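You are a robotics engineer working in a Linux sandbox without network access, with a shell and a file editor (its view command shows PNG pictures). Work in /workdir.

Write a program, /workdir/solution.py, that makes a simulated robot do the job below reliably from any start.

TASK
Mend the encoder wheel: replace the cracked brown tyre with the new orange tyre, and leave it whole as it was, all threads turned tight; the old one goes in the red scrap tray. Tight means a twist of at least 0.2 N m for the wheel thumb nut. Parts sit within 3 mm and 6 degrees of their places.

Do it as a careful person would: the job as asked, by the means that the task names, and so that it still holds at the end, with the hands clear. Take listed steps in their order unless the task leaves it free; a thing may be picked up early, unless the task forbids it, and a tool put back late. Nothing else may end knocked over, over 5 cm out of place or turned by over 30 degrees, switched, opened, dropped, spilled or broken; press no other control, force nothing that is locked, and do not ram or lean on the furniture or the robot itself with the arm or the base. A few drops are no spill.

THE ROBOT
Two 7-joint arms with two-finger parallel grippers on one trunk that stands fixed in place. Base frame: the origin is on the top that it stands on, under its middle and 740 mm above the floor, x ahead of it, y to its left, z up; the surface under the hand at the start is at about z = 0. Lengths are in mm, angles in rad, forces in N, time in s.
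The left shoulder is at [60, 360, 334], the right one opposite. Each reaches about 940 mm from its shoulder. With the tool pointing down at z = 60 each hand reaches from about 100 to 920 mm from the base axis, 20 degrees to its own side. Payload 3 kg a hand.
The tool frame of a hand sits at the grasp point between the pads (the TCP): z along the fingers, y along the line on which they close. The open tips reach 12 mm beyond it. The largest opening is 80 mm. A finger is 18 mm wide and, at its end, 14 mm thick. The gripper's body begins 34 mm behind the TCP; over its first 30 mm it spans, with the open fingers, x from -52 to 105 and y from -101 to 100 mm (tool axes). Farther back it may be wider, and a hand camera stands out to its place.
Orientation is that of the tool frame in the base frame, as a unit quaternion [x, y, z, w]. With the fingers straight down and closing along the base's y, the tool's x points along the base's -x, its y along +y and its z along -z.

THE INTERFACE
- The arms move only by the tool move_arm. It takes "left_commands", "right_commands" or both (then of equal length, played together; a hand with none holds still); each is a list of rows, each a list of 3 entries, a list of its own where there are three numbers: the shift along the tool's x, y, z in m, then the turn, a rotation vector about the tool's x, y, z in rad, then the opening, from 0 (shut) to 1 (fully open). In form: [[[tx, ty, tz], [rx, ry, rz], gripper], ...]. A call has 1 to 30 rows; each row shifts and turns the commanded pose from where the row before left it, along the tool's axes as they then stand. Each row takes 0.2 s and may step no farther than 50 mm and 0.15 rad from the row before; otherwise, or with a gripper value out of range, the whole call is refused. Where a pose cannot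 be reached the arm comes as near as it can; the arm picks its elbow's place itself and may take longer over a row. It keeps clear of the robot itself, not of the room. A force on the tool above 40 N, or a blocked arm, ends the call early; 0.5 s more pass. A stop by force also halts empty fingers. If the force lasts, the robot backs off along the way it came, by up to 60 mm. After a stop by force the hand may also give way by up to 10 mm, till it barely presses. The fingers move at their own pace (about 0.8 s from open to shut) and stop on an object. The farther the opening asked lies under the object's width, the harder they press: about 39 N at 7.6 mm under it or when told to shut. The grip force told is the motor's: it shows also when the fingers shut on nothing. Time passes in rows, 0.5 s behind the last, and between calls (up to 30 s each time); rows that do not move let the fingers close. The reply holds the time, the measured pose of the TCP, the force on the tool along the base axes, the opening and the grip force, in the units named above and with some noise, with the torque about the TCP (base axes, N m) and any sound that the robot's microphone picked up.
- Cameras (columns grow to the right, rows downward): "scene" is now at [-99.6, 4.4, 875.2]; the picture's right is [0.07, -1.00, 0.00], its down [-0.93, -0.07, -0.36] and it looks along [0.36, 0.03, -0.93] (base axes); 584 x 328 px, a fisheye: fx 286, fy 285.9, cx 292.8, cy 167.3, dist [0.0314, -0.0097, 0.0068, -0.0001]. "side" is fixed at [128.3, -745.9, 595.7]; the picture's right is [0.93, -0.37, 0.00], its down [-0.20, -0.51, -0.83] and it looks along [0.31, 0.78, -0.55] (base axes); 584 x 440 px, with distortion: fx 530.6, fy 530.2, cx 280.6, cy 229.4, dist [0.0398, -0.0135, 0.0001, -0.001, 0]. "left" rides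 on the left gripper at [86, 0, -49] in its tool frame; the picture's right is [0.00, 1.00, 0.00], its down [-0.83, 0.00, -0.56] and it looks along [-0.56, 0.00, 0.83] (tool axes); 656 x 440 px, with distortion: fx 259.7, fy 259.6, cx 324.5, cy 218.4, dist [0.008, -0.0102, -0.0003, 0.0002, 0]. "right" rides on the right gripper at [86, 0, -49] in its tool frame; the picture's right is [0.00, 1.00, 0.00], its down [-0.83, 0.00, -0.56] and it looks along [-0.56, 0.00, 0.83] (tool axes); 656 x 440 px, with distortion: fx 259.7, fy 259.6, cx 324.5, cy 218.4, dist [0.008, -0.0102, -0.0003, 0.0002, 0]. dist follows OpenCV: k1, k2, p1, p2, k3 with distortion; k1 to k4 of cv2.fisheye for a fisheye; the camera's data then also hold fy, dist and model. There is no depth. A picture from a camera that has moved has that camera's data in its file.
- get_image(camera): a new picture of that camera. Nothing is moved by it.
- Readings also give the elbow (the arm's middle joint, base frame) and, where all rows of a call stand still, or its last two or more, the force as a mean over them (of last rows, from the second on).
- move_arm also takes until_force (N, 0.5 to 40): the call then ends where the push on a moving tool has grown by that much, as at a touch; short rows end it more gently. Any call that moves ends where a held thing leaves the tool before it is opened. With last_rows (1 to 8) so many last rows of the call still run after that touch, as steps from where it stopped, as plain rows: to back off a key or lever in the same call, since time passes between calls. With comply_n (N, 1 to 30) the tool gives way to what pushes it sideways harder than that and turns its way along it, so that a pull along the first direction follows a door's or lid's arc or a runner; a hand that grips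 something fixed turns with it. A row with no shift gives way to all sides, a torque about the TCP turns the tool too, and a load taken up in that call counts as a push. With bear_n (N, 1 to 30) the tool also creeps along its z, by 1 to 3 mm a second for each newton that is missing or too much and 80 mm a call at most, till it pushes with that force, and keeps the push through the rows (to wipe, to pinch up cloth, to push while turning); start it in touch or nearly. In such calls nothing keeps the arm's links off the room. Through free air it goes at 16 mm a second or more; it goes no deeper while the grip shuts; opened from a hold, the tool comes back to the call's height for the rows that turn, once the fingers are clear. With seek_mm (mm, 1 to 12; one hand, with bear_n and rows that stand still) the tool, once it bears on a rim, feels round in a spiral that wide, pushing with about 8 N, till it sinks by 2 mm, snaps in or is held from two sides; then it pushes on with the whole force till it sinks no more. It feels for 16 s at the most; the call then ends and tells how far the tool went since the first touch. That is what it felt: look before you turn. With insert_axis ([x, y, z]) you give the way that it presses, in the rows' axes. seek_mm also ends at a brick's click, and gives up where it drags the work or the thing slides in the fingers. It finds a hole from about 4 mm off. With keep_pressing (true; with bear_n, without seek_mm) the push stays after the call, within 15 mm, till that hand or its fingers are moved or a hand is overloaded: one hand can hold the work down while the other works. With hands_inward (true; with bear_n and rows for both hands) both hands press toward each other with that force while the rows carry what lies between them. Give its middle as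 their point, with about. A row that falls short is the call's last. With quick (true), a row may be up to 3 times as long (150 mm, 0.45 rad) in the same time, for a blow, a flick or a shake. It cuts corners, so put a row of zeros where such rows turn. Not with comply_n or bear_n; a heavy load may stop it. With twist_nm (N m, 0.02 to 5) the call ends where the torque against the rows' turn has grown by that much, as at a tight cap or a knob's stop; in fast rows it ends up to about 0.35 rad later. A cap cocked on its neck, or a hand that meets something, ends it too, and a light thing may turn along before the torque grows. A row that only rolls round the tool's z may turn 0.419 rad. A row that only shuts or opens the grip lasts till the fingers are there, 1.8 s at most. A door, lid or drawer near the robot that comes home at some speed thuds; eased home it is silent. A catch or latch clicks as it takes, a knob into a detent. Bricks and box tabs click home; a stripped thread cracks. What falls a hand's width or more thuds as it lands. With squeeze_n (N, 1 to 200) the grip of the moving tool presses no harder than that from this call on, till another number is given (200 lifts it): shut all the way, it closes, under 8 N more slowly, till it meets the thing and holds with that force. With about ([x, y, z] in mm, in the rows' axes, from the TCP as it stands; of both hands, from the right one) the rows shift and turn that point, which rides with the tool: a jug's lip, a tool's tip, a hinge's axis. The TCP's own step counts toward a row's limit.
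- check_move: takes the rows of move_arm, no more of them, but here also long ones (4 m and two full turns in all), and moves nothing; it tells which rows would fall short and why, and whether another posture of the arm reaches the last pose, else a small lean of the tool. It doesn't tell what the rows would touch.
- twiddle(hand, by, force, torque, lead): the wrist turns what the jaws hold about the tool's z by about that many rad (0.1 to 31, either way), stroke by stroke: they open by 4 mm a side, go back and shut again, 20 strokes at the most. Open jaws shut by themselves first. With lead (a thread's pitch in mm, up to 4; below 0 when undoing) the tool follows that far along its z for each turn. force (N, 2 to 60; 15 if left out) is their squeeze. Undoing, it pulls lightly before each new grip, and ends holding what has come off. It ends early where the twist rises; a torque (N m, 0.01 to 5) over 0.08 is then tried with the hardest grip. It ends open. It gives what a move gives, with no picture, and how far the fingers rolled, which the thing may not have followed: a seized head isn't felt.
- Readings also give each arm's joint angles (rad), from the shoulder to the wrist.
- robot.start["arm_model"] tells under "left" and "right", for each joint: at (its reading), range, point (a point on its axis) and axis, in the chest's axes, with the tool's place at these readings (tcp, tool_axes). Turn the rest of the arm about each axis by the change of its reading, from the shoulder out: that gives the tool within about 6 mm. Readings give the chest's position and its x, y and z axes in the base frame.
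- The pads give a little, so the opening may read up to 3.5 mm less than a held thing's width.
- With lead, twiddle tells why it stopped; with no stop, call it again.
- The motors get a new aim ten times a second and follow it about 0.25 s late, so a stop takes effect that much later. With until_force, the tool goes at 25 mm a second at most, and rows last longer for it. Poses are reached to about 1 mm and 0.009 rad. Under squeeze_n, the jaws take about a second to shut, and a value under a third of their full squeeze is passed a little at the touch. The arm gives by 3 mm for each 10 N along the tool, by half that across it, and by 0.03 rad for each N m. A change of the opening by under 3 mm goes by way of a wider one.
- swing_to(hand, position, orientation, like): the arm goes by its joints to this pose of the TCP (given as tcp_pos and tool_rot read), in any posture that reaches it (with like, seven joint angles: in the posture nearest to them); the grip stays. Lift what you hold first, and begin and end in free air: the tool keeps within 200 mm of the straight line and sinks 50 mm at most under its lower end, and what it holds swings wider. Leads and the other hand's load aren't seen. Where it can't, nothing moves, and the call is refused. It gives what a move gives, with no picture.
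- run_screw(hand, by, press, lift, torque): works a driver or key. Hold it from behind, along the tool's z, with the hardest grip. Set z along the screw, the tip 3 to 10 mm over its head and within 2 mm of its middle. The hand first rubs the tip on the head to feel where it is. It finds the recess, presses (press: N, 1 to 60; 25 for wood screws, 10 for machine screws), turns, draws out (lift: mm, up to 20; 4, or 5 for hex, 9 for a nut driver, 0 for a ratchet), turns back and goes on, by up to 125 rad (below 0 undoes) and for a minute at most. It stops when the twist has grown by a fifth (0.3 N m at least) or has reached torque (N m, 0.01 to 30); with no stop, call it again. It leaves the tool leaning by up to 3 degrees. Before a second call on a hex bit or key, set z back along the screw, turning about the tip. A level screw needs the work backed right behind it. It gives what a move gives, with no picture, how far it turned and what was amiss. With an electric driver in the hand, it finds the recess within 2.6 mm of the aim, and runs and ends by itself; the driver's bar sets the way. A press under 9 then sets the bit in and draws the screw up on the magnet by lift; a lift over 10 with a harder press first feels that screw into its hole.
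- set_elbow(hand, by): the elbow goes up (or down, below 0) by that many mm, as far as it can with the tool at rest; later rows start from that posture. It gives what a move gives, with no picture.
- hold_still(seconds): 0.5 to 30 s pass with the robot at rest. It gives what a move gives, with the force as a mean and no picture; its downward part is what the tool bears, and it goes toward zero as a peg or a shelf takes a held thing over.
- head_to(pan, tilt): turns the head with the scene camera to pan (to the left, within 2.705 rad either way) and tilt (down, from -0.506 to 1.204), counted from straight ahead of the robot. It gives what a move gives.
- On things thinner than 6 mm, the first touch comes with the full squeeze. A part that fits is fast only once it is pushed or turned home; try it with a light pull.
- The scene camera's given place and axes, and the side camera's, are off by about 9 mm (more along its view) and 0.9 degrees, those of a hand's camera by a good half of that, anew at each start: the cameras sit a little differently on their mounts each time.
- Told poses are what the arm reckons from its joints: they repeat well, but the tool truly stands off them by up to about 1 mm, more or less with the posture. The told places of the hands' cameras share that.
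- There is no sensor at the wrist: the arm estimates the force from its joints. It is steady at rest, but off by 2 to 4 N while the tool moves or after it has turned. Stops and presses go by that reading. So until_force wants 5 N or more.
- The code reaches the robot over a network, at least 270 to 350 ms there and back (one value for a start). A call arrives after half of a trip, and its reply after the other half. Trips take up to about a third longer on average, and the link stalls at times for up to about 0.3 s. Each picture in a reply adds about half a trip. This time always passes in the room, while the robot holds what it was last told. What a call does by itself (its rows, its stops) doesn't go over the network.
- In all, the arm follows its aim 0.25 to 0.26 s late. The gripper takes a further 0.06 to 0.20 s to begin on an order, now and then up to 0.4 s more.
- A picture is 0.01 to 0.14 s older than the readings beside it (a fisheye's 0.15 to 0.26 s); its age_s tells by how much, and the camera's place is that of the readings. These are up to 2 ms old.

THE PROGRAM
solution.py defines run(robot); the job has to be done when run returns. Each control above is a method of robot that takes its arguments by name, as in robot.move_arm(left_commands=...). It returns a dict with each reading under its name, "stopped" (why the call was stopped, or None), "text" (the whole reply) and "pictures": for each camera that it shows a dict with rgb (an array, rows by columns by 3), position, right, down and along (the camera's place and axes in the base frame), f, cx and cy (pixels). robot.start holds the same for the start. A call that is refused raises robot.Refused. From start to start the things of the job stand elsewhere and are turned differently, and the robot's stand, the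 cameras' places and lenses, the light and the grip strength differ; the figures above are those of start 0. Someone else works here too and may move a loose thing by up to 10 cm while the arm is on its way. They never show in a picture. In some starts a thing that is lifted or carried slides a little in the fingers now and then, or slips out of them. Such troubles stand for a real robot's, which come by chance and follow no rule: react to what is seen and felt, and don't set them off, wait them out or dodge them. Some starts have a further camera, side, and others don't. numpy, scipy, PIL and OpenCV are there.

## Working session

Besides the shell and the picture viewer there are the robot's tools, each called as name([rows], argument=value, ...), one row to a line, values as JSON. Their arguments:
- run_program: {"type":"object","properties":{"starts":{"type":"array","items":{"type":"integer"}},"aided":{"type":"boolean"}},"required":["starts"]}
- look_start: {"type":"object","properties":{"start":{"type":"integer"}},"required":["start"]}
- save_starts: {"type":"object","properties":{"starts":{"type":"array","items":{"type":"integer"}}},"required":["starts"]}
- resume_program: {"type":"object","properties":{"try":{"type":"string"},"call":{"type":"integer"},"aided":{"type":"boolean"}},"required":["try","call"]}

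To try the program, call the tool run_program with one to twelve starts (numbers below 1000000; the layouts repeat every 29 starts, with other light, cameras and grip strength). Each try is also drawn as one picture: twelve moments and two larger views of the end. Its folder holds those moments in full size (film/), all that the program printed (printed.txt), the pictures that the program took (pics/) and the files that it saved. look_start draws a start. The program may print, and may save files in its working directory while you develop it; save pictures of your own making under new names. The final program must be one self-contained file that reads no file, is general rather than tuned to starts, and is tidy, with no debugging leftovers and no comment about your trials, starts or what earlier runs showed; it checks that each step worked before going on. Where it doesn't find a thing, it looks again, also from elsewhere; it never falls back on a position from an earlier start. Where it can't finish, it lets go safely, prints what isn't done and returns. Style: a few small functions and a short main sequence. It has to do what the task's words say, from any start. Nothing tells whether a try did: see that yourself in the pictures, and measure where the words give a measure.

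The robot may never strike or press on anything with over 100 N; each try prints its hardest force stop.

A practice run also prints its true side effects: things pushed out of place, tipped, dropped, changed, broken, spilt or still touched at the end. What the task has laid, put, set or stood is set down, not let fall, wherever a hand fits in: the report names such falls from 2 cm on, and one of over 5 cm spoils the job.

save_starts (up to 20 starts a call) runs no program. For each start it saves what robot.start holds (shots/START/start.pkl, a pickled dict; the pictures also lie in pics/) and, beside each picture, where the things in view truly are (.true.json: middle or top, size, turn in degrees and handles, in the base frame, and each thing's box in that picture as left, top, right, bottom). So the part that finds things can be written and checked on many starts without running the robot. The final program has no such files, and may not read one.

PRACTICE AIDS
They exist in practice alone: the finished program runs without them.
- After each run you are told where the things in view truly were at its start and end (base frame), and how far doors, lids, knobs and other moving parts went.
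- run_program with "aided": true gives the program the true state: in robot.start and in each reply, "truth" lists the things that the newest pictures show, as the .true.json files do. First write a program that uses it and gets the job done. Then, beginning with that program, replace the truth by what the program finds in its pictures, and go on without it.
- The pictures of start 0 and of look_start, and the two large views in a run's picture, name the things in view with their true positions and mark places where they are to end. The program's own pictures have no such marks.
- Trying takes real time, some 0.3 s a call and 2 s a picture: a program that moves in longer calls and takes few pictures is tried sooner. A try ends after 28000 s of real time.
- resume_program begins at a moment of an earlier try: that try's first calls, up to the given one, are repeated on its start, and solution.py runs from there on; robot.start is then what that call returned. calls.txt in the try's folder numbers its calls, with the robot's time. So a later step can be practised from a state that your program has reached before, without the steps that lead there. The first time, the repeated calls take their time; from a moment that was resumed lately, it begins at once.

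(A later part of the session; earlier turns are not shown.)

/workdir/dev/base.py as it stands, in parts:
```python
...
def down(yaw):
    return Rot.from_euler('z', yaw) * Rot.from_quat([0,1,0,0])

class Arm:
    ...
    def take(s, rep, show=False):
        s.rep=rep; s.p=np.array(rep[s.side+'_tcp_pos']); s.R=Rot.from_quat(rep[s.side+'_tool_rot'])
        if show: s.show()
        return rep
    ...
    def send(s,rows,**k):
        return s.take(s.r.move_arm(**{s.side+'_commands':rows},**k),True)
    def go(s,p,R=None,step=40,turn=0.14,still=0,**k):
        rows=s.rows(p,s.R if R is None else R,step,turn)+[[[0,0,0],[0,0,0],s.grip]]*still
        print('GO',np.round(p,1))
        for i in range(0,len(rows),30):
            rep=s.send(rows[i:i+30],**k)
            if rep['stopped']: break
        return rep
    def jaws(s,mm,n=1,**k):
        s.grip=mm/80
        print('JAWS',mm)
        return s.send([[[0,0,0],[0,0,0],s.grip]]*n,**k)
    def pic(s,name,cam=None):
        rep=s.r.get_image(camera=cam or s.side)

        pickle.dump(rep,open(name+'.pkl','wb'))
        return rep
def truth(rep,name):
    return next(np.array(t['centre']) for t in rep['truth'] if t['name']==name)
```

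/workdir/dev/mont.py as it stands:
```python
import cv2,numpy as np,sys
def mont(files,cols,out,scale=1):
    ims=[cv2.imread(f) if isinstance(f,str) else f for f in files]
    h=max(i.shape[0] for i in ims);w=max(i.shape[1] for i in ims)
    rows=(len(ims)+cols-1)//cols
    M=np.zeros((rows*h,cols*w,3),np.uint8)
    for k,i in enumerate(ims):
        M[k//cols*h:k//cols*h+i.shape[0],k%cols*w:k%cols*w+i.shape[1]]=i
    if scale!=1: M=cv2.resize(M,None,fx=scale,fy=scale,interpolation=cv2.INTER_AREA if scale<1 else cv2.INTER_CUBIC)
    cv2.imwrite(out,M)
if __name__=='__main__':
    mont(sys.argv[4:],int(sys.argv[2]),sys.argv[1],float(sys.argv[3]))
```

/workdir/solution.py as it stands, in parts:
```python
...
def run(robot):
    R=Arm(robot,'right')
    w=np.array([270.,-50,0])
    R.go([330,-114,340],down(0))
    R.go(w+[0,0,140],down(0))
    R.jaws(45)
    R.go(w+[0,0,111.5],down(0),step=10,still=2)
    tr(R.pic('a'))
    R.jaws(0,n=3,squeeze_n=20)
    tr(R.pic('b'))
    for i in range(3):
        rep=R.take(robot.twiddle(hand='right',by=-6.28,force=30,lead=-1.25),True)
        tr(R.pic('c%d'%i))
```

run_program(starts=[0], aided=true)

```text
start 0: the program ran to its end; ended at 105 s after 13 calls; force stops 0; side effects: none; picture: runs/005_start0/film.png
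truly, at the start (base frame, mm): new orange tyre middle [249.0, 197.0, 8.0], turned 84.0 degrees; blue side plate middle [270.0, -50.0, 91.0], turned -90.0 degrees; wheel thumb nut middle [270.0, -50.0, 105.0], turned -90.0 degrees; cracked brown tyre middle [270.0, -50.0, 76.0], turned -90.0 degrees; scrap top [320.0, -285.0, 4.0], turned -90.0 degrees; leaflet middle [532.0, -114.0, 133.0], turned -84.0 degrees; red scrap tray middle [320.0, -285.0, 14.0], turned -90.0 degrees; smooth black tyre middle [385.0, 150.0, 8.0], turned -90.0 degrees; core tube middle [365.0, -565.0, 26.0], turned -90.0 degrees; core tube middle [361.0, -625.0, 26.0], turned -90.0 degrees; needle holder middle [295.0, -605.0, 14.0], turned -90.0 degrees
truly, at the end (base frame, mm): new orange tyre middle [249.0, 197.0, 8.0], turned 84.0 degrees; blue side plate middle [270.0, -50.0, 91.0], turned -90.0 degrees; wheel thumb nut middle [270.0, -50.0, 109.0], turned -91.0 degrees; cracked brown tyre middle [270.0, -50.0, 76.0], turned -90.0 degrees; scrap top [320.0, -285.0, 4.0], turned -90.0 degrees; smooth black tyre middle [385.0, 150.0, 8.0], turned -90.0 degrees; red scrap tray middle [320.0, -285.0, 14.0], turned -90.0 degrees; leaflet middle [532.0, -114.0, 133.0], turned -84.0 degrees
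, ('wheel thu', [270.0, -50.0, 105.0], -90.0, 0, [98.0, 113.0]), ('cracked b', [270.0, -50.0, 76.0], -90.0, 0, [68.0, 84.0])]
JAWS 0
clock: 10.6 | tcp_pos: [269.6, -50.2, 112.0] | tool_rot: [0.0, 1.0, 0.003, -0.001] | contact_force: [0.3, -0.2, 0.8] | mean force: [0.4, -0.15, 0.75] | torque: [-0.02, 0.09, 0.27] | gripper_width: 26.6 | grip_force: 18.3 | joint angles: [0.239, -0.024, 0.749, 2.812, 0.063, 0.346, 0.929] | right joints allow a turn about the tool's z of: [1.047, -4.538] []
  TRUTH [('new orang', [249.0, 197.0, 8.0], 84.0, 0, [0.0, 16.0]), ('blue side', [270.0, -50.0, 91.0], -90.0, 0, [84.0, 98.0]), ('wheel thu', [270.0, -50.0, 105.0], -90.0, 0, [98.0, 113.0]), ('cracked b', [270.0, -50.0, 76.0], -90.0, 0, [68.0, 84.0])]
clock: 35.9 | tcp_pos: [270.3, -50.1, 112.9] | tool_rot: [1.0, -0.002, -0.001, 0.0] | contact_force: [1.2, -0.7, 1.0] | mean force: [1.23, -0.75, 1.02] | torque: [0.14, -0.26, -0.16] | gripper_width: 41.4 | grip_force: 0.0 | joint angles: [0.421, -0.024, 0.562, 2.806, 0.042, 0.356, -2.194] | fingers rolled: -6.283 | strokes: 3 []
  TRUTH [('new orang', [249.0, 197.0, 8.0], 84.0, 0, [0.0, 16.0]), ('blue side', [270.0, -50.0, 91.0], -90.0, 0, [84.0, 98.0]), ('wheel thu', [270.0, -50.0, 107.0], -90.0, 0, [99.0, 114.0]), ('cracked b', [270.0, -50.0, 76.0], -90.0, 0, [68.0, 84.0])]
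clock: 70.4 | tcp_pos: [269.7, -50.2, 114.3] | tool_rot: [1.0, -0.001, -0.001, 0.002] | contact_force: [1.1, -0.5, 0.8] | mean force: [1.12, -0.52, 0.93] | torque: [-0.02, -0.29, -0.29] | gripper_width: 41.4 | grip_force: 0.1 | joint angles: [0.485, -0.03, 0.499, 2.806, 0.04, 0.365, -2.192] | fingers rolled: -6.283 | strokes: 3 []
  TRUTH [('new orang', [249.0, 197.0, 8.0], 84.0, 0, [0.0, 16.0]), ('blue side', [270.0, -50.0, 91.0], -90.0, 0, [84.0, 98.0]), ('wheel thu', [270.0, -50.0, 108.0], -90.0, 0, [100.0, 115.0]), ('cracked b', [270.0, -50.0, 76.0], -90.0, 0, [68.0, 84.0])]
clock: 104.8 | tcp_pos: [270.1, -50.1, 115.8] | tool_rot: [1.0, -0.003, 0.002, 0.001] | contact_force: [0.7, -1.2, 1.1] | mean force: [0.63, -1.16, 1.03] | torque: [-0.03, -0.31, -0.09] | gripper_width: 41.4 | grip_force: 0.0 | joint angles: [0.525, -0.035, 0.459, 2.808, 0.031, 0.363, -2.18] | fingers rolled: -6.283 | strokes: 3 []
  TRUTH [('new orang', [249.0, 197.0, 8.0], 84.0, 0, [0.0, 16.0]), ('blue side', [270.0, -50.0, 91.0], -90.0, 0, [84.0, 98.0]), ('wheel thu', [270.0, -50.0, 109.0], -91.0, 0, [102.0, 117.0]), ('cracked b', [270.0, -50.0, 76.0], -90.0, 0, [68.0, 84.0])]
```

```bash
cd /workdir; cat >> dev/base.py <<'E'
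def tr(rep):
    print('  TRUTH',[(t['name'][:9],t['centre'],t['yaw'],t['tilt'],t['foot_top_z']) for t in rep['truth'] if t['name'] in('wheel thumb nut','blue side plate','cracked brown tyre','new orange tyre')])
E
cat > dev/e3.py <<'E'
def run(robot):
    R=Arm(robot,'right')
    w=np.array([270.,-50,0])
    rep=R.take(robot.twiddle(hand='right',by=-31,force=30,lead=-1.25),True)
    tr(R.pic('a'))
    if rep['right_gripper_width']>30: return
    R.grip=0
    R.go(R.p+[0,0,15],step=5,still=2)
    tr(R.pic('b'))
    R.go(w+[0,0,150],down(1.5))
    R.go(w+[0,0,150],down(0))
    tr(R.pic('c'))
    R.go(w+[20,0,150],down(0))
    tr(R.pic('d'))
    n=np.array([200.,-190,0])
    R.go(n+[0,0,150]); R.go(n+[0,0,25]); R.go(n+[0,0,8],step=2,until_force=6)
    tr(R.pic('e'))
    R.jaws(45); R.go(n+[0,0,50]); tr(R.pic('f'))
    R.go(n+[0,0,150]); R.jaws(70); R.go(w+[0,0,150]); R.go(w+[0,0,125]); tr(R.pic('g'))
    R.go(w+[0,0,100],step=5,still=2); tr(R.pic('h'))
    R.jaws(0,n=3,squeeze_n=20); tr(R.pic('i'))
    R.go(w+[0,0,135],step=3,still=2); tr(R.pic('j'))
    R.go(w+[20,0,160]); tr(R.pic('k'))
E
cat dev/base.py dev/e3.py > solution.py
```

```text
(no output)
```

resume_program(try="005_start0", call=12, aided=true)

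```text
start 0: the program ran to its end; ended at 181 s after 2 calls; force stops 0; side effects: none; picture: runs/006_start0/film.png
truly, at the start (base frame, mm): new orange tyre middle [249.0, 197.0, 8.0], turned 84.0 degrees; blue side plate middle [270.0, -50.0, 91.0], turned -90.0 degrees; wheel thumb nut middle [270.0, -50.0, 105.0], turned -90.0 degrees; cracked brown tyre middle [270.0, -50.0, 76.0], turned -90.0 degrees; scrap top [320.0, -285.0, 4.0], turned -90.0 degrees; leaflet middle [532.0, -114.0, 133.0], turned -84.0 degrees; red scrap tray middle [320.0, -285.0, 14.0], turned -90.0 degrees; smooth black tyre middle [385.0, 150.0, 8.0], turned -90.0 degrees; core tube middle [365.0, -565.0, 26.0], turned -90.0 degrees; core tube middle [361.0, -625.0, 26.0], turned -90.0 degrees; needle holder middle [295.0, -605.0, 14.0], turned -90.0 degrees
truly, at the end (base frame, mm): new orange tyre middle [249.0, 197.0, 8.0], turned 84.0 degrees; blue side plate middle [270.0, -50.0, 91.0], turned -90.0 degrees; wheel thumb nut middle [270.0, -50.0, 112.0], turned 149.0 degrees; cracked brown tyre middle [270.0, -50.0, 76.0], turned -90.0 degrees; scrap top [320.0, -285.0, 4.0], turned -90.0 degrees; smooth black tyre middle [385.0, 150.0, 8.0], turned -90.0 degrees; leaflet middle [532.0, -114.0, 133.0], turned -84.0 degrees; red scrap tray middle [320.0, -285.0, 14.0], turned -90.0 degrees
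clock: 180.0 | tcp_pos: [270.1, -50.2, 119.5] | tool_rot: [0.867, 0.498, 0.002, -0.005] | contact_force: [0.8, -0.6, 0.3] | mean force: [0.81, -0.58, 0.38] | torque: [-0.03, -0.15, -0.18] | gripper_width: 41.4 | grip_force: 0.1 | joint angles: [0.649, -0.047, 0.335, 2.813, 0.058, 0.365, -3.255] | fingers rolled: -16.755 | strokes: 6 []
  TRUTH [('new orang', [249.0, 197.0, 8.0], 84.0, 0, [0.0, 16.0]), ('blue side', [270.0, -50.0, 91.0], -90.0, 0, [84.0, 98.0]), ('wheel thu', [270.0, -50.0, 112.0], 149.0, 0, [105.0, 120.0]), ('cracked b', [270.0, -50.0, 76.0], -90.0, 0, [68.0, 84.0])]
```

```bash
cd /workdir; cat runs/006_start0/calls.txt; python3 - <<'E'
s=open('dev/e3.py').read()
s=s.replace("""    rep=R.take(robot.twiddle(hand='right',by=-31,force=30,lead=-1.25),True)
    tr(R.pic('a'))
""","""    for i in range(3):
        rep=R.take(robot.twiddle(hand='right',by=-31,force=30,lead=-1.25),True)
        tr(R.pic('a'))
        if rep['right_gripper_width']<30: break
    print({k:v for k,v in rep.items() if k not in('text','truth')})
""")
open('dev/e3.py','w').write(s)
E
cat dev/base.py dev/e3.py > solution.py
```

```text
1 2.1 s move_arm
2 4.2 s move_arm
3 5.7 s move_arm
4 7.6 s move_arm
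5 8.0 s get_image
6 10.6 s move_arm
7 11.0 s get_image
8 35.9 s twiddle
9 36.2 s get_image
10 70.4 s twiddle
11 70.7 s get_image
12 104.8 s twiddle
13 180.0 s twiddle
14 180.3 s get_image
```

resume_program(try="006_start0", call=13, aided=true)

```text
start 0: the program ran to its end; ended at 244 s after 31 calls; force stops 0; side effects: et plate is still touched; picture: runs/007_start0/film.png
truly, at the start (base frame, mm): new orange tyre middle [249.0, 197.0, 8.0], turned 84.0 degrees; blue side plate middle [270.0, -50.0, 91.0], turned -90.0 degrees; wheel thumb nut middle [270.0, -50.0, 105.0], turned -90.0 degrees; cracked brown tyre middle [270.0, -50.0, 76.0], turned -90.0 degrees; scrap top [320.0, -285.0, 4.0], turned -90.0 degrees; leaflet middle [532.0, -114.0, 133.0], turned -84.0 degrees; red scrap tray middle [320.0, -285.0, 14.0], turned -90.0 degrees; smooth black tyre middle [385.0, 150.0, 8.0], turned -90.0 degrees; core tube middle [365.0, -565.0, 26.0], turned -90.0 degrees; core tube middle [361.0, -625.0, 26.0], turned -90.0 degrees; needle holder middle [295.0, -605.0, 14.0], turned -90.0 degrees
truly, at the end (base frame, mm): new orange tyre middle [249.0, 197.0, 8.0], turned 84.0 degrees; blue side plate middle [289.0, -50.0, 150.0], turned -85.0 degrees; wheel thumb nut middle [221.0, -160.0, 8.0], turned 83.0 degrees; cracked brown tyre middle [270.0, -50.0, 76.0], turned -90.0 degrees; scrap top [320.0, -285.0, 4.0], turned -90.0 degrees; leaflet middle [532.0, -114.0, 133.0], turned -84.0 degrees; smooth black tyre middle [385.0, 150.0, 8.0], turned -90.0 degrees; red scrap tray middle [320.0, -285.0, 14.0], turned -90.0 degrees
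.0])]
GO [270. -50. 100.]
clock: 233.2 | tcp_pos: [270.8, -50.2, 101.0] | tool_rot: [0.004, 1.0, -0.007, -0.009] | contact_force: [-0.8, -1.5, 0.1] | mean force: [-0.85, -1.32, -0.03] | torque: [0.14, -0.33, -0.03] | gripper_width: 70.3 | grip_force: 0.1 | joint angles: [-0.482, -1.033, 1.679, 2.667, 1.382, 1.068, 0.086] | right joints allow a turn about the tool's z of: [0.0, -4.363] []
  TRUTH [('new orang', [249.0, 197.0, 8.0], 84.0, 0, [0.0, 16.0]), ('blue side', [270.0, -50.0, 91.0], -90.0, 0, [84.0, 98.0]), ('wheel thu', [221.0, -160.0, 8.0], 83.0, 0, [0.0, 15.0]), ('cracked b', [270.0, -50.0, 76.0], -90.0, 0, [68.0, 84.0])]
JAWS 0
clock: 237.1 | tcp_pos: [270.3, -50.3, 100.9] | tool_rot: [0.004, 1.0, -0.006, -0.009] | contact_force: [-1.1, -1.6, -0.4] | mean force: [-0.92, -1.56, 0.03] | torque: [0.18, -0.33, -0.09] | gripper_width: 29.4 | grip_force: 19.3 | joint angles: [-0.478, -1.031, 1.679, 2.667, 1.382, 1.068, 0.086] | right joints allow a turn about the tool's z of: [0.0, -4.363] []
  TRUTH [('new orang', [249.0, 197.0, 8.0], 84.0, 0, [0.0, 16.0]), ('blue side', [269.0, -50.0, 91.0], -90.0, 0, [84.0, 98.0]), ('wheel thu', [221.0, -160.0, 8.0], 83.0, 0, [0.0, 15.0]), ('cracked b', [270.0, -50.0, 76.0], -90.0, 0, [68.0, 84.0])]
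GO [270. -50. 135.]
clock: 241.3 | tcp_pos: [269.6, -49.5, 134.1] | tool_rot: [0.003, 1.0, -0.007, -0.009] | contact_force: [-1.5, -0.4, -1.3] | mean force: [-1.33, -0.34, -1.45] | torque: [0.08, -0.2, -0.26] | gripper_width: 29.1 | grip_force: 18.6 | joint angles: [-0.412, -1.025, 1.557, 2.679, 1.283, 1.114, 0.127] | right joints allow a turn about the tool's z of: [1.92, -4.363] []
  TRUTH [('new orang', [249.0, 197.0, 8.0], 84.0, 0, [0.0, 16.0]), ('blue side', [269.0, -50.0, 124.0], -85.0, 1, [117.0, 131.0]), ('wheel thu', [221.0, -160.0, 8.0], 83.0, 0, [0.0, 15.0]), ('cracked b', [270.0, -50.0, 76.0], -90.0, 0, [68.0, 84.0])]
GO [290. -50. 160.]
clock: 243.0 | tcp_pos: [289.9, -50.4, 160.2] | tool_rot: [0.003, 1.0, -0.006, -0.01] | contact_force: [-0.7, -0.4, -1.3] | torque: [0.09, -0.34, -0.07] | gripper_width: 29.1 | grip_force: 17.8 | joint angles: [-0.449, -1.031, 1.482, 2.644, 1.21, 1.162, 0.112] | right joints allow a turn about the tool's z of: [0.873, -4.363] []
  TRUTH [('new orang', [249.0, 197.0, 8.0], 84.0, 0, [0.0, 16.0]), ('blue side', [290.0, -50.0, 150.0], -85.0, 1, [143.0, 157.0]), ('wheel thu', [221.0, -160.0, 8.0], 83.0, 0, [0.0, 15.0]), ('cracked b', [270.0, -50.0, 76.0], -90.0, 0, [68.0, 84.0])]
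```

```bash
cd /workdir; cat > dev/pr.sh <<'E'
sed -E "s/\| joint angles: [^|]*//; s/\| (right|left) joints allow[^|]*//; s/\('new orang[^)]*\), //" "$@"
E
chmod +x dev/pr.sh; dev/pr.sh runs/007_start0/printed.txt | cut -c1-1500 | head -32; python3 dev/mont.py dev/a.png 3 1 $(ls runs/007_start0/pics/*_right.png | tail -n 9)
```

```text
clock: 198.1 | tcp_pos: [269.6, -50.2, 125.2] | tool_rot: [0.868, 0.497, 0.003, -0.005] | contact_force: [1.4, -1.5, 0.4] | torque: [0.19, -0.15, -0.28] | gripper_width: 26.3 | grip_force: 26.5 | fingers rolled: -3.142 | strokes: 2 | stopped: it has come off its thread and is still held []
  TRUTH [('blue side', [270.0, -50.0, 91.0], -90.0, 0, [84.0, 98.0]), ('wheel thu', [270.0, -50.0, 118.0], -32.0, 1, [110.0, 125.0]), ('cracked b', [270.0, -50.0, 76.0], -90.0, 0, [68.0, 84.0])]
{'stopped': 'it has come off its thread and is still held', 'clock': 198.1, 'left_tcp_pos': [553.4, 79.5, 319.8], 'left_tool_rot': [0.001, 1.0, 0.001, -0.001], 'left_contact_force': [-2.4, -0.1, 0.2], 'left_torque': [0.22, -0.22, -0.01], 'left_gripper_width': 80.1, 'left_grip_force': 0.0, 'left_joint angles': [0.452, 0.072, 0.066, 2.011, -0.007, 1.059, 0.52], 'left_elbow': [152.1, 309.0, 643.3], 'right_tcp_pos': [269.6, -50.2, 125.2], 'right_tool_rot': [0.868, 0.497, 0.003, -0.005], 'right_contact_force': [1.4, -1.5, 0.4], 'right_torque': [0.19, -0.15, -0.28], 'right_gripper_width': 26.3, 'right_grip_force': 26.5, 'right_joint angles': [0.667, -0.07, 0.323, 2.817, 0.077, 0.382, -3.264], 'right_elbow': [88.0, -305.0, 655.0], 'chest position': [0.0, -0.1, 334.0], 'chest axes': [[1.0, 0.0, 0.0], [0.0, 1.0, 0.0], [0.0, 0.0, 1.0]], 'head pan, tilt': [0.072, 1.201], 'fingers rolled': -3.142, 'strokes': 2, 'pictures': {}}
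GO [269.6 -50.2 140.2]
clock: 200.5 | tcp_pos: [269.5, -50.6, 139.8] | tool_rot: [0.868, 0.497, 0.003, -0.005] | contact_force: [0.5, -1.1, -0.2] | mean force: [0.45, -1.1, -0.06] | torque: [0.03, -0.18, -0.24] | gripper_width: 26.6 | grip_force: 20.0 
  TRUTH [('blue side', [270.0, -50.0, 91.0], -90.0, 0, [84.0, 98.0]), ('wheel thu', [270.0, -50.0, 133.0], -32.0, 1, [125.0, 140.0]), ('cracked b', [270.0, -50.0, 76.0], -90.0, 0, [68.0, 84.0])]
GO [270. -50. 150.]
clock: 206.1 | tcp_pos: [270.1, -50.4, 150.0] | tool_rot: [-0.684, 0.729, 0.0, 0.003] | contact_force: [0.8, -0.4, -0.3] | torque: [0.03, -0.22, -0.32] | gripper_width: 26.6 | grip_force: 20.8 
GO [270. -50. 150.]
clock: 209.2 | tcp_pos: [269.8, -50.3, 150.4] | tool_rot: [-0.001, 1.0, -0.001, -0.001] | contact_force: [-0.1, 0.3, -0.2] | torque: [0.02, 0.15, 0.14] | gripper_width: 26.6 | grip_force: 19.9 
  TRUTH [('blue side', [270.0, -50.0, 91.0], -90.0, 0, [84.0, 98.0]), ('wheel thu', [269.0, -50.0, 143.0], 89.0, 0, [136.0, 151.0]), ('cracked b', [270.0, -50.0, 76.0], -90.0, 0, [68.0, 84.0])]
GO [290. -50. 150.]
clock: 210.8 | tcp_pos: [290.2, -50.4, 150.1] | tool_rot: [0.004, 1.0, -0.001, -0.001] | contact_force: [0.0, 0.2, -0.4] | torque: [-0.12, -0.01, 0.03] | gripper_width: 26.6 | grip_force: 20.0 
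  TRUTH [('blue side', [270.0, -50.0, 91.0], -90.0, 0, [84.0, 98.0]), ('wheel thu', [289.0, -50.0, 143.0], 88.0, 0, [135.0, 150.0]), ('cracked b', [270.0, -50.0, 76.0], -90.0, 0, [68.0, 84.0])]
GO [ 200. -190.  150.]
clock: 213.5 | tcp_pos: [221.8, -156.0, 149.1] | tool_rot: [0.004, 1.0, 0.0, -0.001] | contact_force: [0.1, 0.8, -0.1] | torque: [-0.18, 0.09, 0.12] | gripper_width: 26.3 | grip_force: 19.6 | right hand out of reach, approached as far as the arm can: row 4 (row 4: joint 4 at its end (1 is at the shoulder); short by 7.0 mm and 0.0 rad) 
GO [ 200. -190.   25.]
clock: 215.0 | tcp_pos: [221.2, -158.1, 139.2] | tool_rot: [0.004, 1.0, -0.001, -0.001] | contact_force: [-1.1, 0.9, 0.0] | torque: [-0.05, 0.02, 0.12] | gripper_width: 26.3 | grip_force: 19.2 | right hand out of reach, approached as far as the arm can: row 1 (row 1: joint 2, 4 at its end (1 is at the shoulder); short by 22.0 mm and 0.0 rad) 
GO [ 200. -190.    8.]
clock: 217.1 | tcp_pos: [220.6, -159.0, 130.0] | tool_rot: [0.004, 1.0, -0.002, -0.002] | contact_force: [1.2, -0.1, -1.1] | torque: [0.2, 0.05, -0.02] | gripper_width: 26.3 | grip_force: 19.3 | right hand out of reach, approached as far as the arm can: row 6 (row 6: joint 2, 4 at its end (1 is at the shoulder); short by 4.0 mm and 0.0 rad) 
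clock: 219.2 | tcp_pos: [221.6, -159.9, 120.8] | tool_rot: [0.005, 1.0, -0.006, -0.004] | contact_force: [0.6, -0.2, 0.5] | torque: [-0.12, 0.11, 0.01] | gripper_width: 26.3 | grip_force: 19.1 | right hand out of reach, approached as far as the arm can: row 6 (row 6: joint 4 at its end (1 is at the shoulder); short by 3.0 mm and 0.0 rad) 
clock: 221.5 | tcp_pos: [220.7, -161.7, 108.6] | tool_rot: [0.005, 1.0, -0.006, -0.004] | contact_force: [-1.8, -0.7, 0.3] | torque: [0.23, -0.15, 0.07] | gripper_width: 26.3 | grip_force: 19.1 | right hand out of reach, approached as far as the arm can: row 7 (row 7: joint 4 at its end (1 is at the shoulder); short by 3.0 mm and 0.0 rad) 
  TRUTH [('blue side', [270.0, -50.0, 91.0], -90.0, 0, [84.0, 98.0]), ('wheel thu', [220.0, -161.0, 101.0], 83.0, 1, [94.0, 109.0]), ('cracked b', [270.0, -50.0, 76.0], -90.0, 0, [68.0, 84.0])]
JAWS 45
clock: 223.3 | tcp_pos: [220.7, -161.7, 108.6] | tool_rot: [0.005, 1.0, -0.006, -0.005] | contact_force: [-1.7, -1.0, 0.8] | mean force: [-1.69, -0.9, 0.67] | torque: [0.22, -0.16, 0.05] | gripper_width: 45.4 | grip_force: 0.0 | heard: thud []
GO [ 200. -190.   50.]
clock: 224.4 | tcp_pos: [220.2, -162.7, 105.5] | tool_rot: [0.004, 1.0, -0.006, -0.006] | contact_force: [-1.7, -1.3, 0.9] | torque: [0.2, -0.25, 0.03] | gripper_width: 45.4 | grip_force: 0.1 | right hand out of reach, approached as far as the arm can: row 1 (row 1: joint 4 at its end (1 is at the shoulder); short by 30.0 mm and 0.0 rad) 
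  TRUTH [('blue side', [270.0, -50.0, 91.0], -90.0, 0, [84.0, 98.0]), ('wheel thu', [221.0, -160.0, 8.0], 83.0, 0, [0.0, 15.0]), ('cracked b', [270.0, -50.0, 76.0], -90.0, 0, [68.0, 84.0])]
GO [ 200. -190.  150.]
clock: 226.1 | tcp_pos: [219.8, -162.6, 106.5] | tool_rot: [0.004, 1.0, -0.006, -0.009] | contact_force: [-1.7, -1.5, 0.9] | torque: [0.13, -0.41, -0.06] | gripper_width: 45.4 | grip_force: 0.1 | right hand out of reach, approached as far as the arm can: row 1 (row 1: joint 4 at its end (1 is at the shoulder); short by 27.0 mm and 0.0 rad) 
JAWS 70
clock: 227.6 | tcp_pos: [220.0, -162.6, 106.4] | tool_rot: [0.004, 1.0, -0.007, -0.009] | contact_force: [-1.5, -1.1, 1.0] | mean force: [-1.47, -1.21, 0.87] | torque: [0.05, -0.37, -0.02] | gripper_width: 70.3 | grip_force: 0.0 
```

View /workdir/dev/a.png

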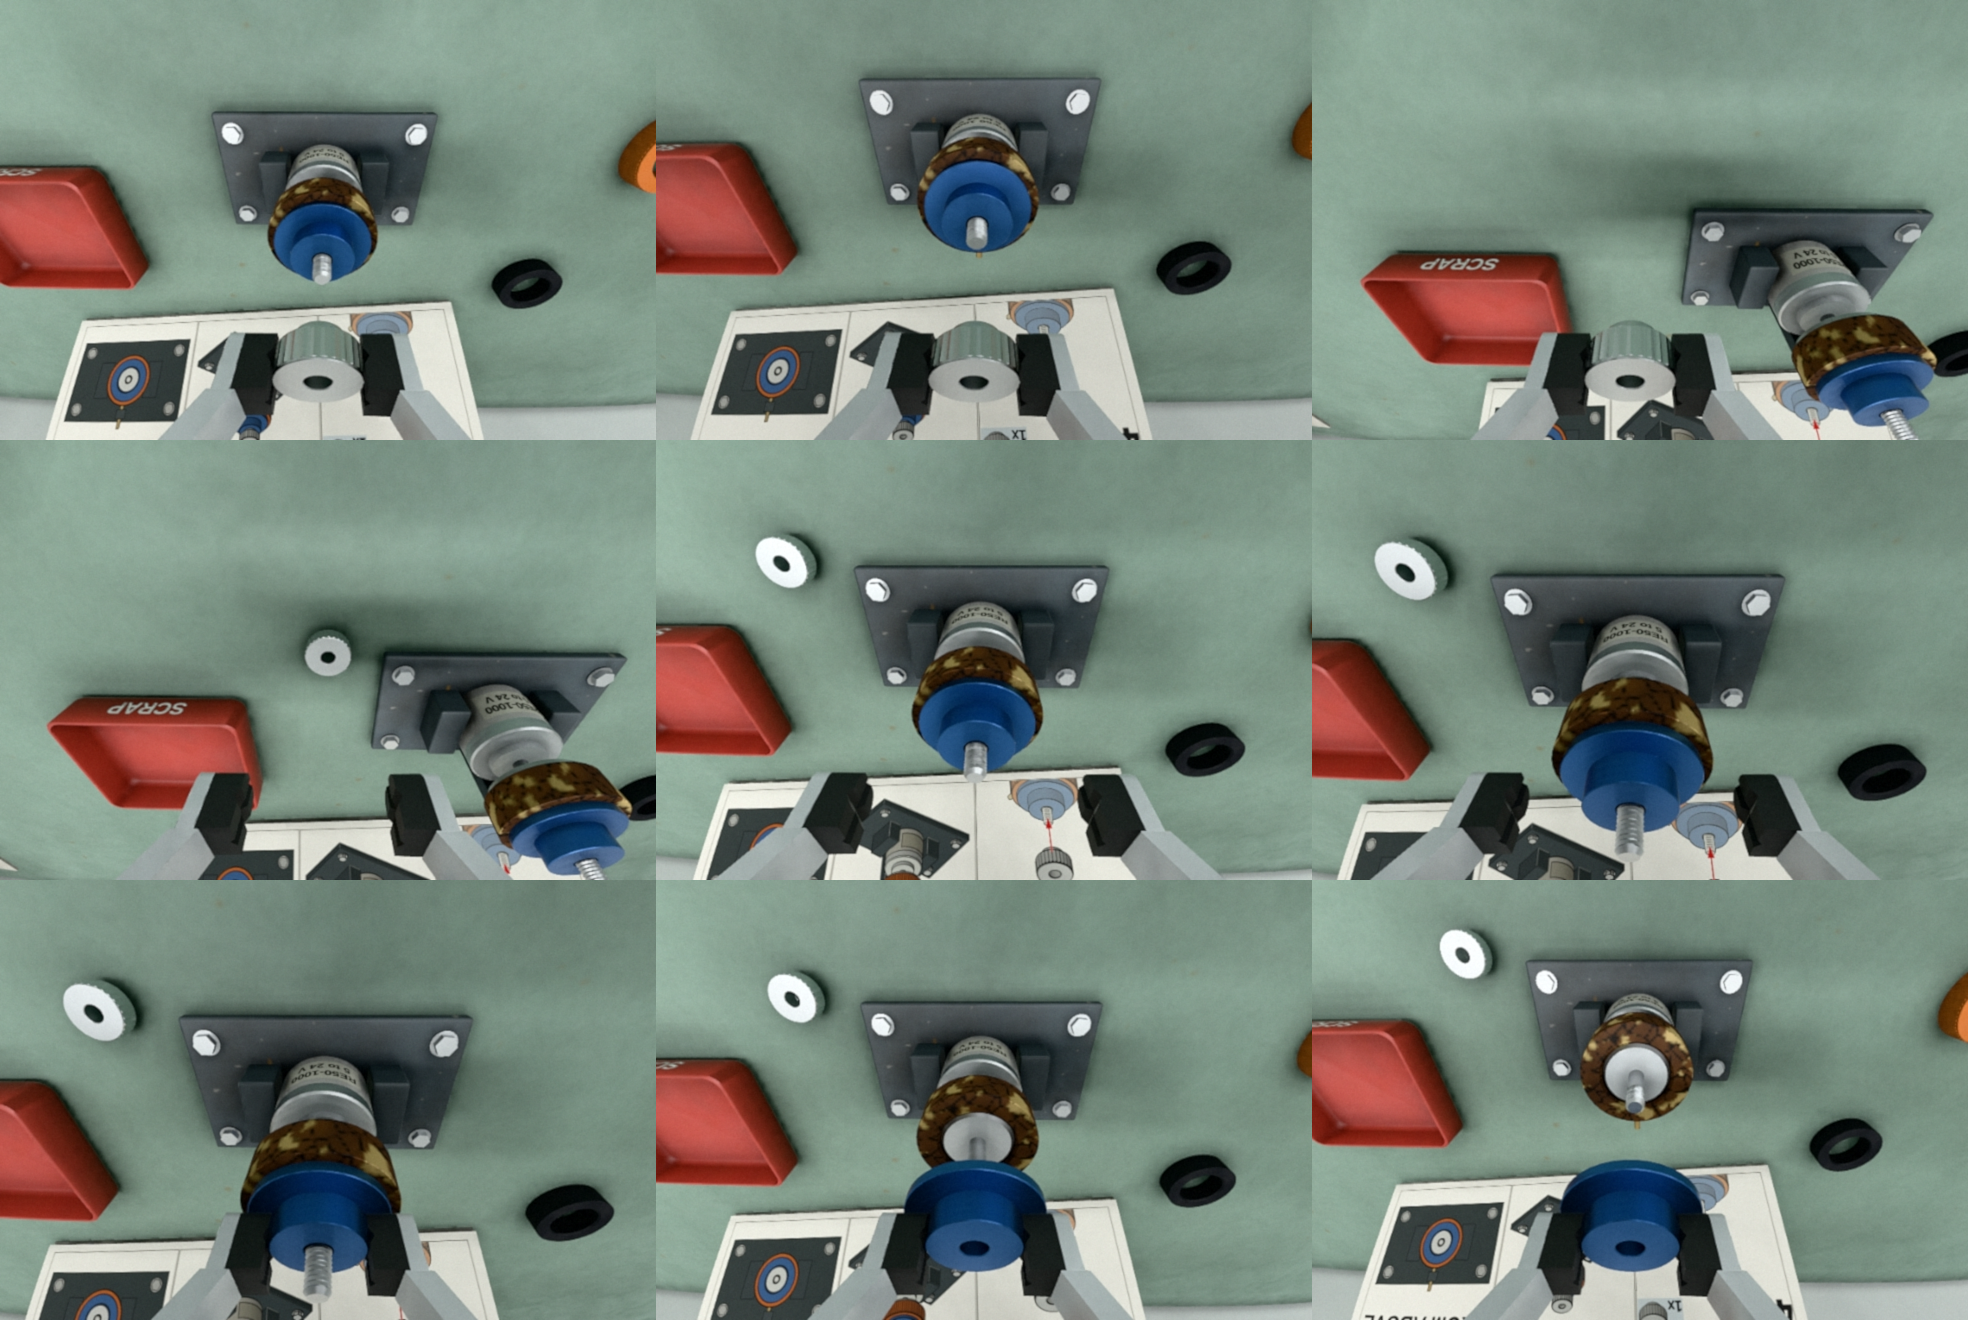

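```bash
cd /workdir; tail -n 3 runs/007_start0/calls.txt; cat > dev/e4.py <<'E'
def run(robot):
    R=Arm(robot,'right'); R.grip=0
    w=np.array([270.,-50,0]); D=down(0)
    n=np.array([270.,90,0])
    R.go(n+[0,0,160],D); R.go(n+[0,0,40],D)
    for i in range(8): R.send([[[0.0003,0,0],[0,0,0],0]])
    for i in range(8): R.send([[[0,0,0.0003],[0,0,0],0]])
    R.go(n+[0,0,10],D,step=2,until_force=6); R.send([[[0,0,0],[0,0,0],0]]*3)
    tr(R.pic('a'))
    R.jaws(60); R.send([[[0,0,-0.03],[0,0,0],R.grip]]);tr(R.pic('b'))
    R.go(n+[0,0,150],D); R.jaws(80); R.go(w+[0,0,150],D); R.go(w+[0,0,120],D); tr(R.pic('c'))
    R.go(w+[0,0,79],D,step=8,still=2); tr(R.pic('d'))
    R.jaws(0,n=3,squeeze_n=25); tr(R.pic('e'))
    for z in (83,87,91,95,100): R.go(w+[0,0,z],D,step=2,still=3)
    R.go(w+[0,0,135],D,step=5,still=2); tr(R.pic('f'))
    R.go(w+[25,0,150],D); tr(R.pic('g'))
    t=np.array([320.,-285,0])
    R.go(t+[0,0,150],D); R.go(t+[0,0,50],D); tr(R.pic('h'))
    R.go(t+[0,0,10],D,step=3,until_force=6); R.jaws(70); R.go(t+[0,0,80],D); tr(R.pic('i'))
    R.jaws(80)
    R.go(t+[0,0,150],D); R.go(w+[0,0,150],D); R.go(w+[0,0,120],D); tr(R.pic('j'))
    R.go(w+[0,0,85],D); tr(R.pic('k')); R.go(w+[0,0,150],D)
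    o=np.array([249.,197,0])
    R.go(o+[0,0,150],D); R.go(o+[0,0,50],D); rep=R.pic('l'); tr(rep)
    o=truth(rep,'new orange tyre')*[1,1,0]; print(o)
    R.go(o+[0,0,50],D); R.go(o+[0,0,14],D,step=5); R.jaws(0,n=3); tr(R.pic('m'))
    R.go(o+[0,0,150],D); R.go(w+[0,0,150],D); R.go(w+[0,0,130],D); tr(R.pic('n'))
    R.go(w+[0,0,104],D,step=5,still=2); tr(R.pic('o'))
E
cat dev/base.py dev/e4.py > solution.py
```

```text
42 241.7 s get_image
43 243.0 s move_arm
44 243.4 s get_image
```

resume_program(try="007_start0", call=43, aided=true)

```text
start 0: the program ran to its end; ended at 342 s after 70 calls; force stops 0; side effects: et tyre is still touched; picture: runs/008_start0/film.png
truly, at the start (base frame, mm): new orange tyre middle [249.0, 197.0, 8.0], turned 84.0 degrees; blue side plate middle [270.0, -50.0, 91.0], turned -90.0 degrees; wheel thumb nut middle [270.0, -50.0, 105.0], turned -90.0 degrees; cracked brown tyre middle [270.0, -50.0, 76.0], turned -90.0 degrees; scrap top [320.0, -285.0, 4.0], turned -90.0 degrees; leaflet middle [532.0, -114.0, 133.0], turned -84.0 degrees; red scrap tray middle [320.0, -285.0, 14.0], turned -90.0 degrees; smooth black tyre middle [385.0, 150.0, 8.0], turned -90.0 degrees; core tube middle [365.0, -565.0, 26.0], turned -90.0 degrees; core tube middle [361.0, -625.0, 26.0], turned -90.0 degrees; needle holder middle [295.0, -605.0, 14.0], turned -90.0 degrees
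truly, at the end (base frame, mm): new orange tyre middle [271.0, -50.0, 97.0], turned 84.0 degrees; blue side plate middle [269.0, 91.0, 7.0], turned -90.0 degrees; wheel thumb nut middle [221.0, -160.0, 8.0], turned 88.0 degrees; cracked brown tyre middle [316.0, -284.0, 12.0], turned -82.0 degrees; scrap top [320.0, -283.0, 4.0], turned -90.0 degrees; smooth black tyre middle [385.0, 150.0, 8.0], turned -90.0 degrees; red scrap tray middle [320.0, -283.0, 14.0], turned -90.0 degrees; leaflet middle [532.0, -114.0, 133.0], turned -84.0 degrees
48.9, 196.8, 13.8] | tool_rot: [0.002, 1.0, 0.0, -0.002] | contact_force: [2.3, -0.1, -1.6] | mean force: [2.21, -0.06, -1.67] | torque: [0.02, 0.13, -0.16] | gripper_width: 55.2 | grip_force: 22.4 | joint angles: [-1.176, -0.867, 2.435, 1.962, 0.923, 0.674, 0.663] | right joints allow a turn about the tool's z of: [0.0, -4.538] []
  TRUTH [('new orang', [249.0, 197.0, 8.0], 83.0, 0, [0.0, 16.0]), ('blue side', [269.0, 91.0, 7.0], -90.0, 0, [0.0, 14.0]), ('wheel thu', [221.0, -160.0, 8.0], 88.0, 0, [0.0, 15.0]), ('cracked b', [316.0, -284.0, 12.0], -82.0, 0, [4.0, 20.0])]
GO [249. 197. 150.]
clock: 334.5 | tcp_pos: [248.6, 197.3, 150.2] | tool_rot: [-0.003, 1.0, -0.001, 0.002] | contact_force: [1.7, 2.5, -1.5] | torque: [-0.05, 0.04, -0.25] | gripper_width: 55.2 | grip_force: 22.7 | joint angles: [-0.983, -0.618, 2.18, 2.037, 0.681, 0.843, 0.796] | right joints allow a turn about the tool's z of: [1.222, -4.712] []
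GO [270. -50. 150.]
clock: 337.0 | tcp_pos: [268.4, -49.1, 150.7] | tool_rot: [0.001, 1.0, -0.002, 0.001] | contact_force: [0.8, 1.5, -1.3] | torque: [0.05, -0.14, -0.21] | gripper_width: 55.2 | grip_force: 22.9 | joint angles: [-0.094, -0.333, 1.19, 2.777, 0.583, 0.574, 0.572] | right joints allow a turn about the tool's z of: [1.92, -4.538] []
GO [270. -50. 130.]
clock: 338.0 | tcp_pos: [270.7, -49.9, 129.7] | tool_rot: [0.001, 1.0, 0.002, 0.001] | contact_force: [0.2, 1.2, -1.5] | torque: [0.12, -0.08, -0.18] | gripper_width: 55.2 | grip_force: 21.9 | joint angles: [-0.215, -0.227, 1.297, 2.787, 0.504, 0.464, 0.618] | right joints allow a turn about the tool's z of: [1.92, -4.538] []
  TRUTH [('new orang', [271.0, -50.0, 123.0], 84.0, 0, [115.0, 132.0]), ('blue side', [269.0, 91.0, 7.0], -90.0, 0, [0.0, 14.0]), ('wheel thu', [221.0, -160.0, 8.0], 88.0, 0, [0.0, 15.0]), ('cracked b', [316.0, -284.0, 12.0], -82.0, 0, [4.0, 20.0])]
GO [270. -50. 104.]
clock: 341.1 | tcp_pos: [270.0, -50.0, 103.7] | tool_rot: [0.001, 1.0, 0.001, 0.0] | contact_force: [0.7, 1.1, -1.2] | mean force: [0.69, 1.18, -1.47] | torque: [0.06, -0.06, -0.12] | gripper_width: 55.2 | grip_force: 22.5 | joint angles: [-0.7, -0.115, 1.756, 2.798, 0.347, 0.34, 0.731] | right joints allow a turn about the tool's z of: [1.92, -4.538] []
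  TRUTH [('new orang', [271.0, -50.0, 97.0], 84.0, 0, [89.0, 106.0]), ('blue side', [269.0, 91.0, 7.0], -90.0, 0, [0.0, 14.0]), ('wheel thu', [221.0, -160.0, 8.0], 88.0, 0, [0.0, 15.0]), ('cracked b', [316.0, -284.0, 12.0], -82.0, 0, [4.0, 20.0])]
```

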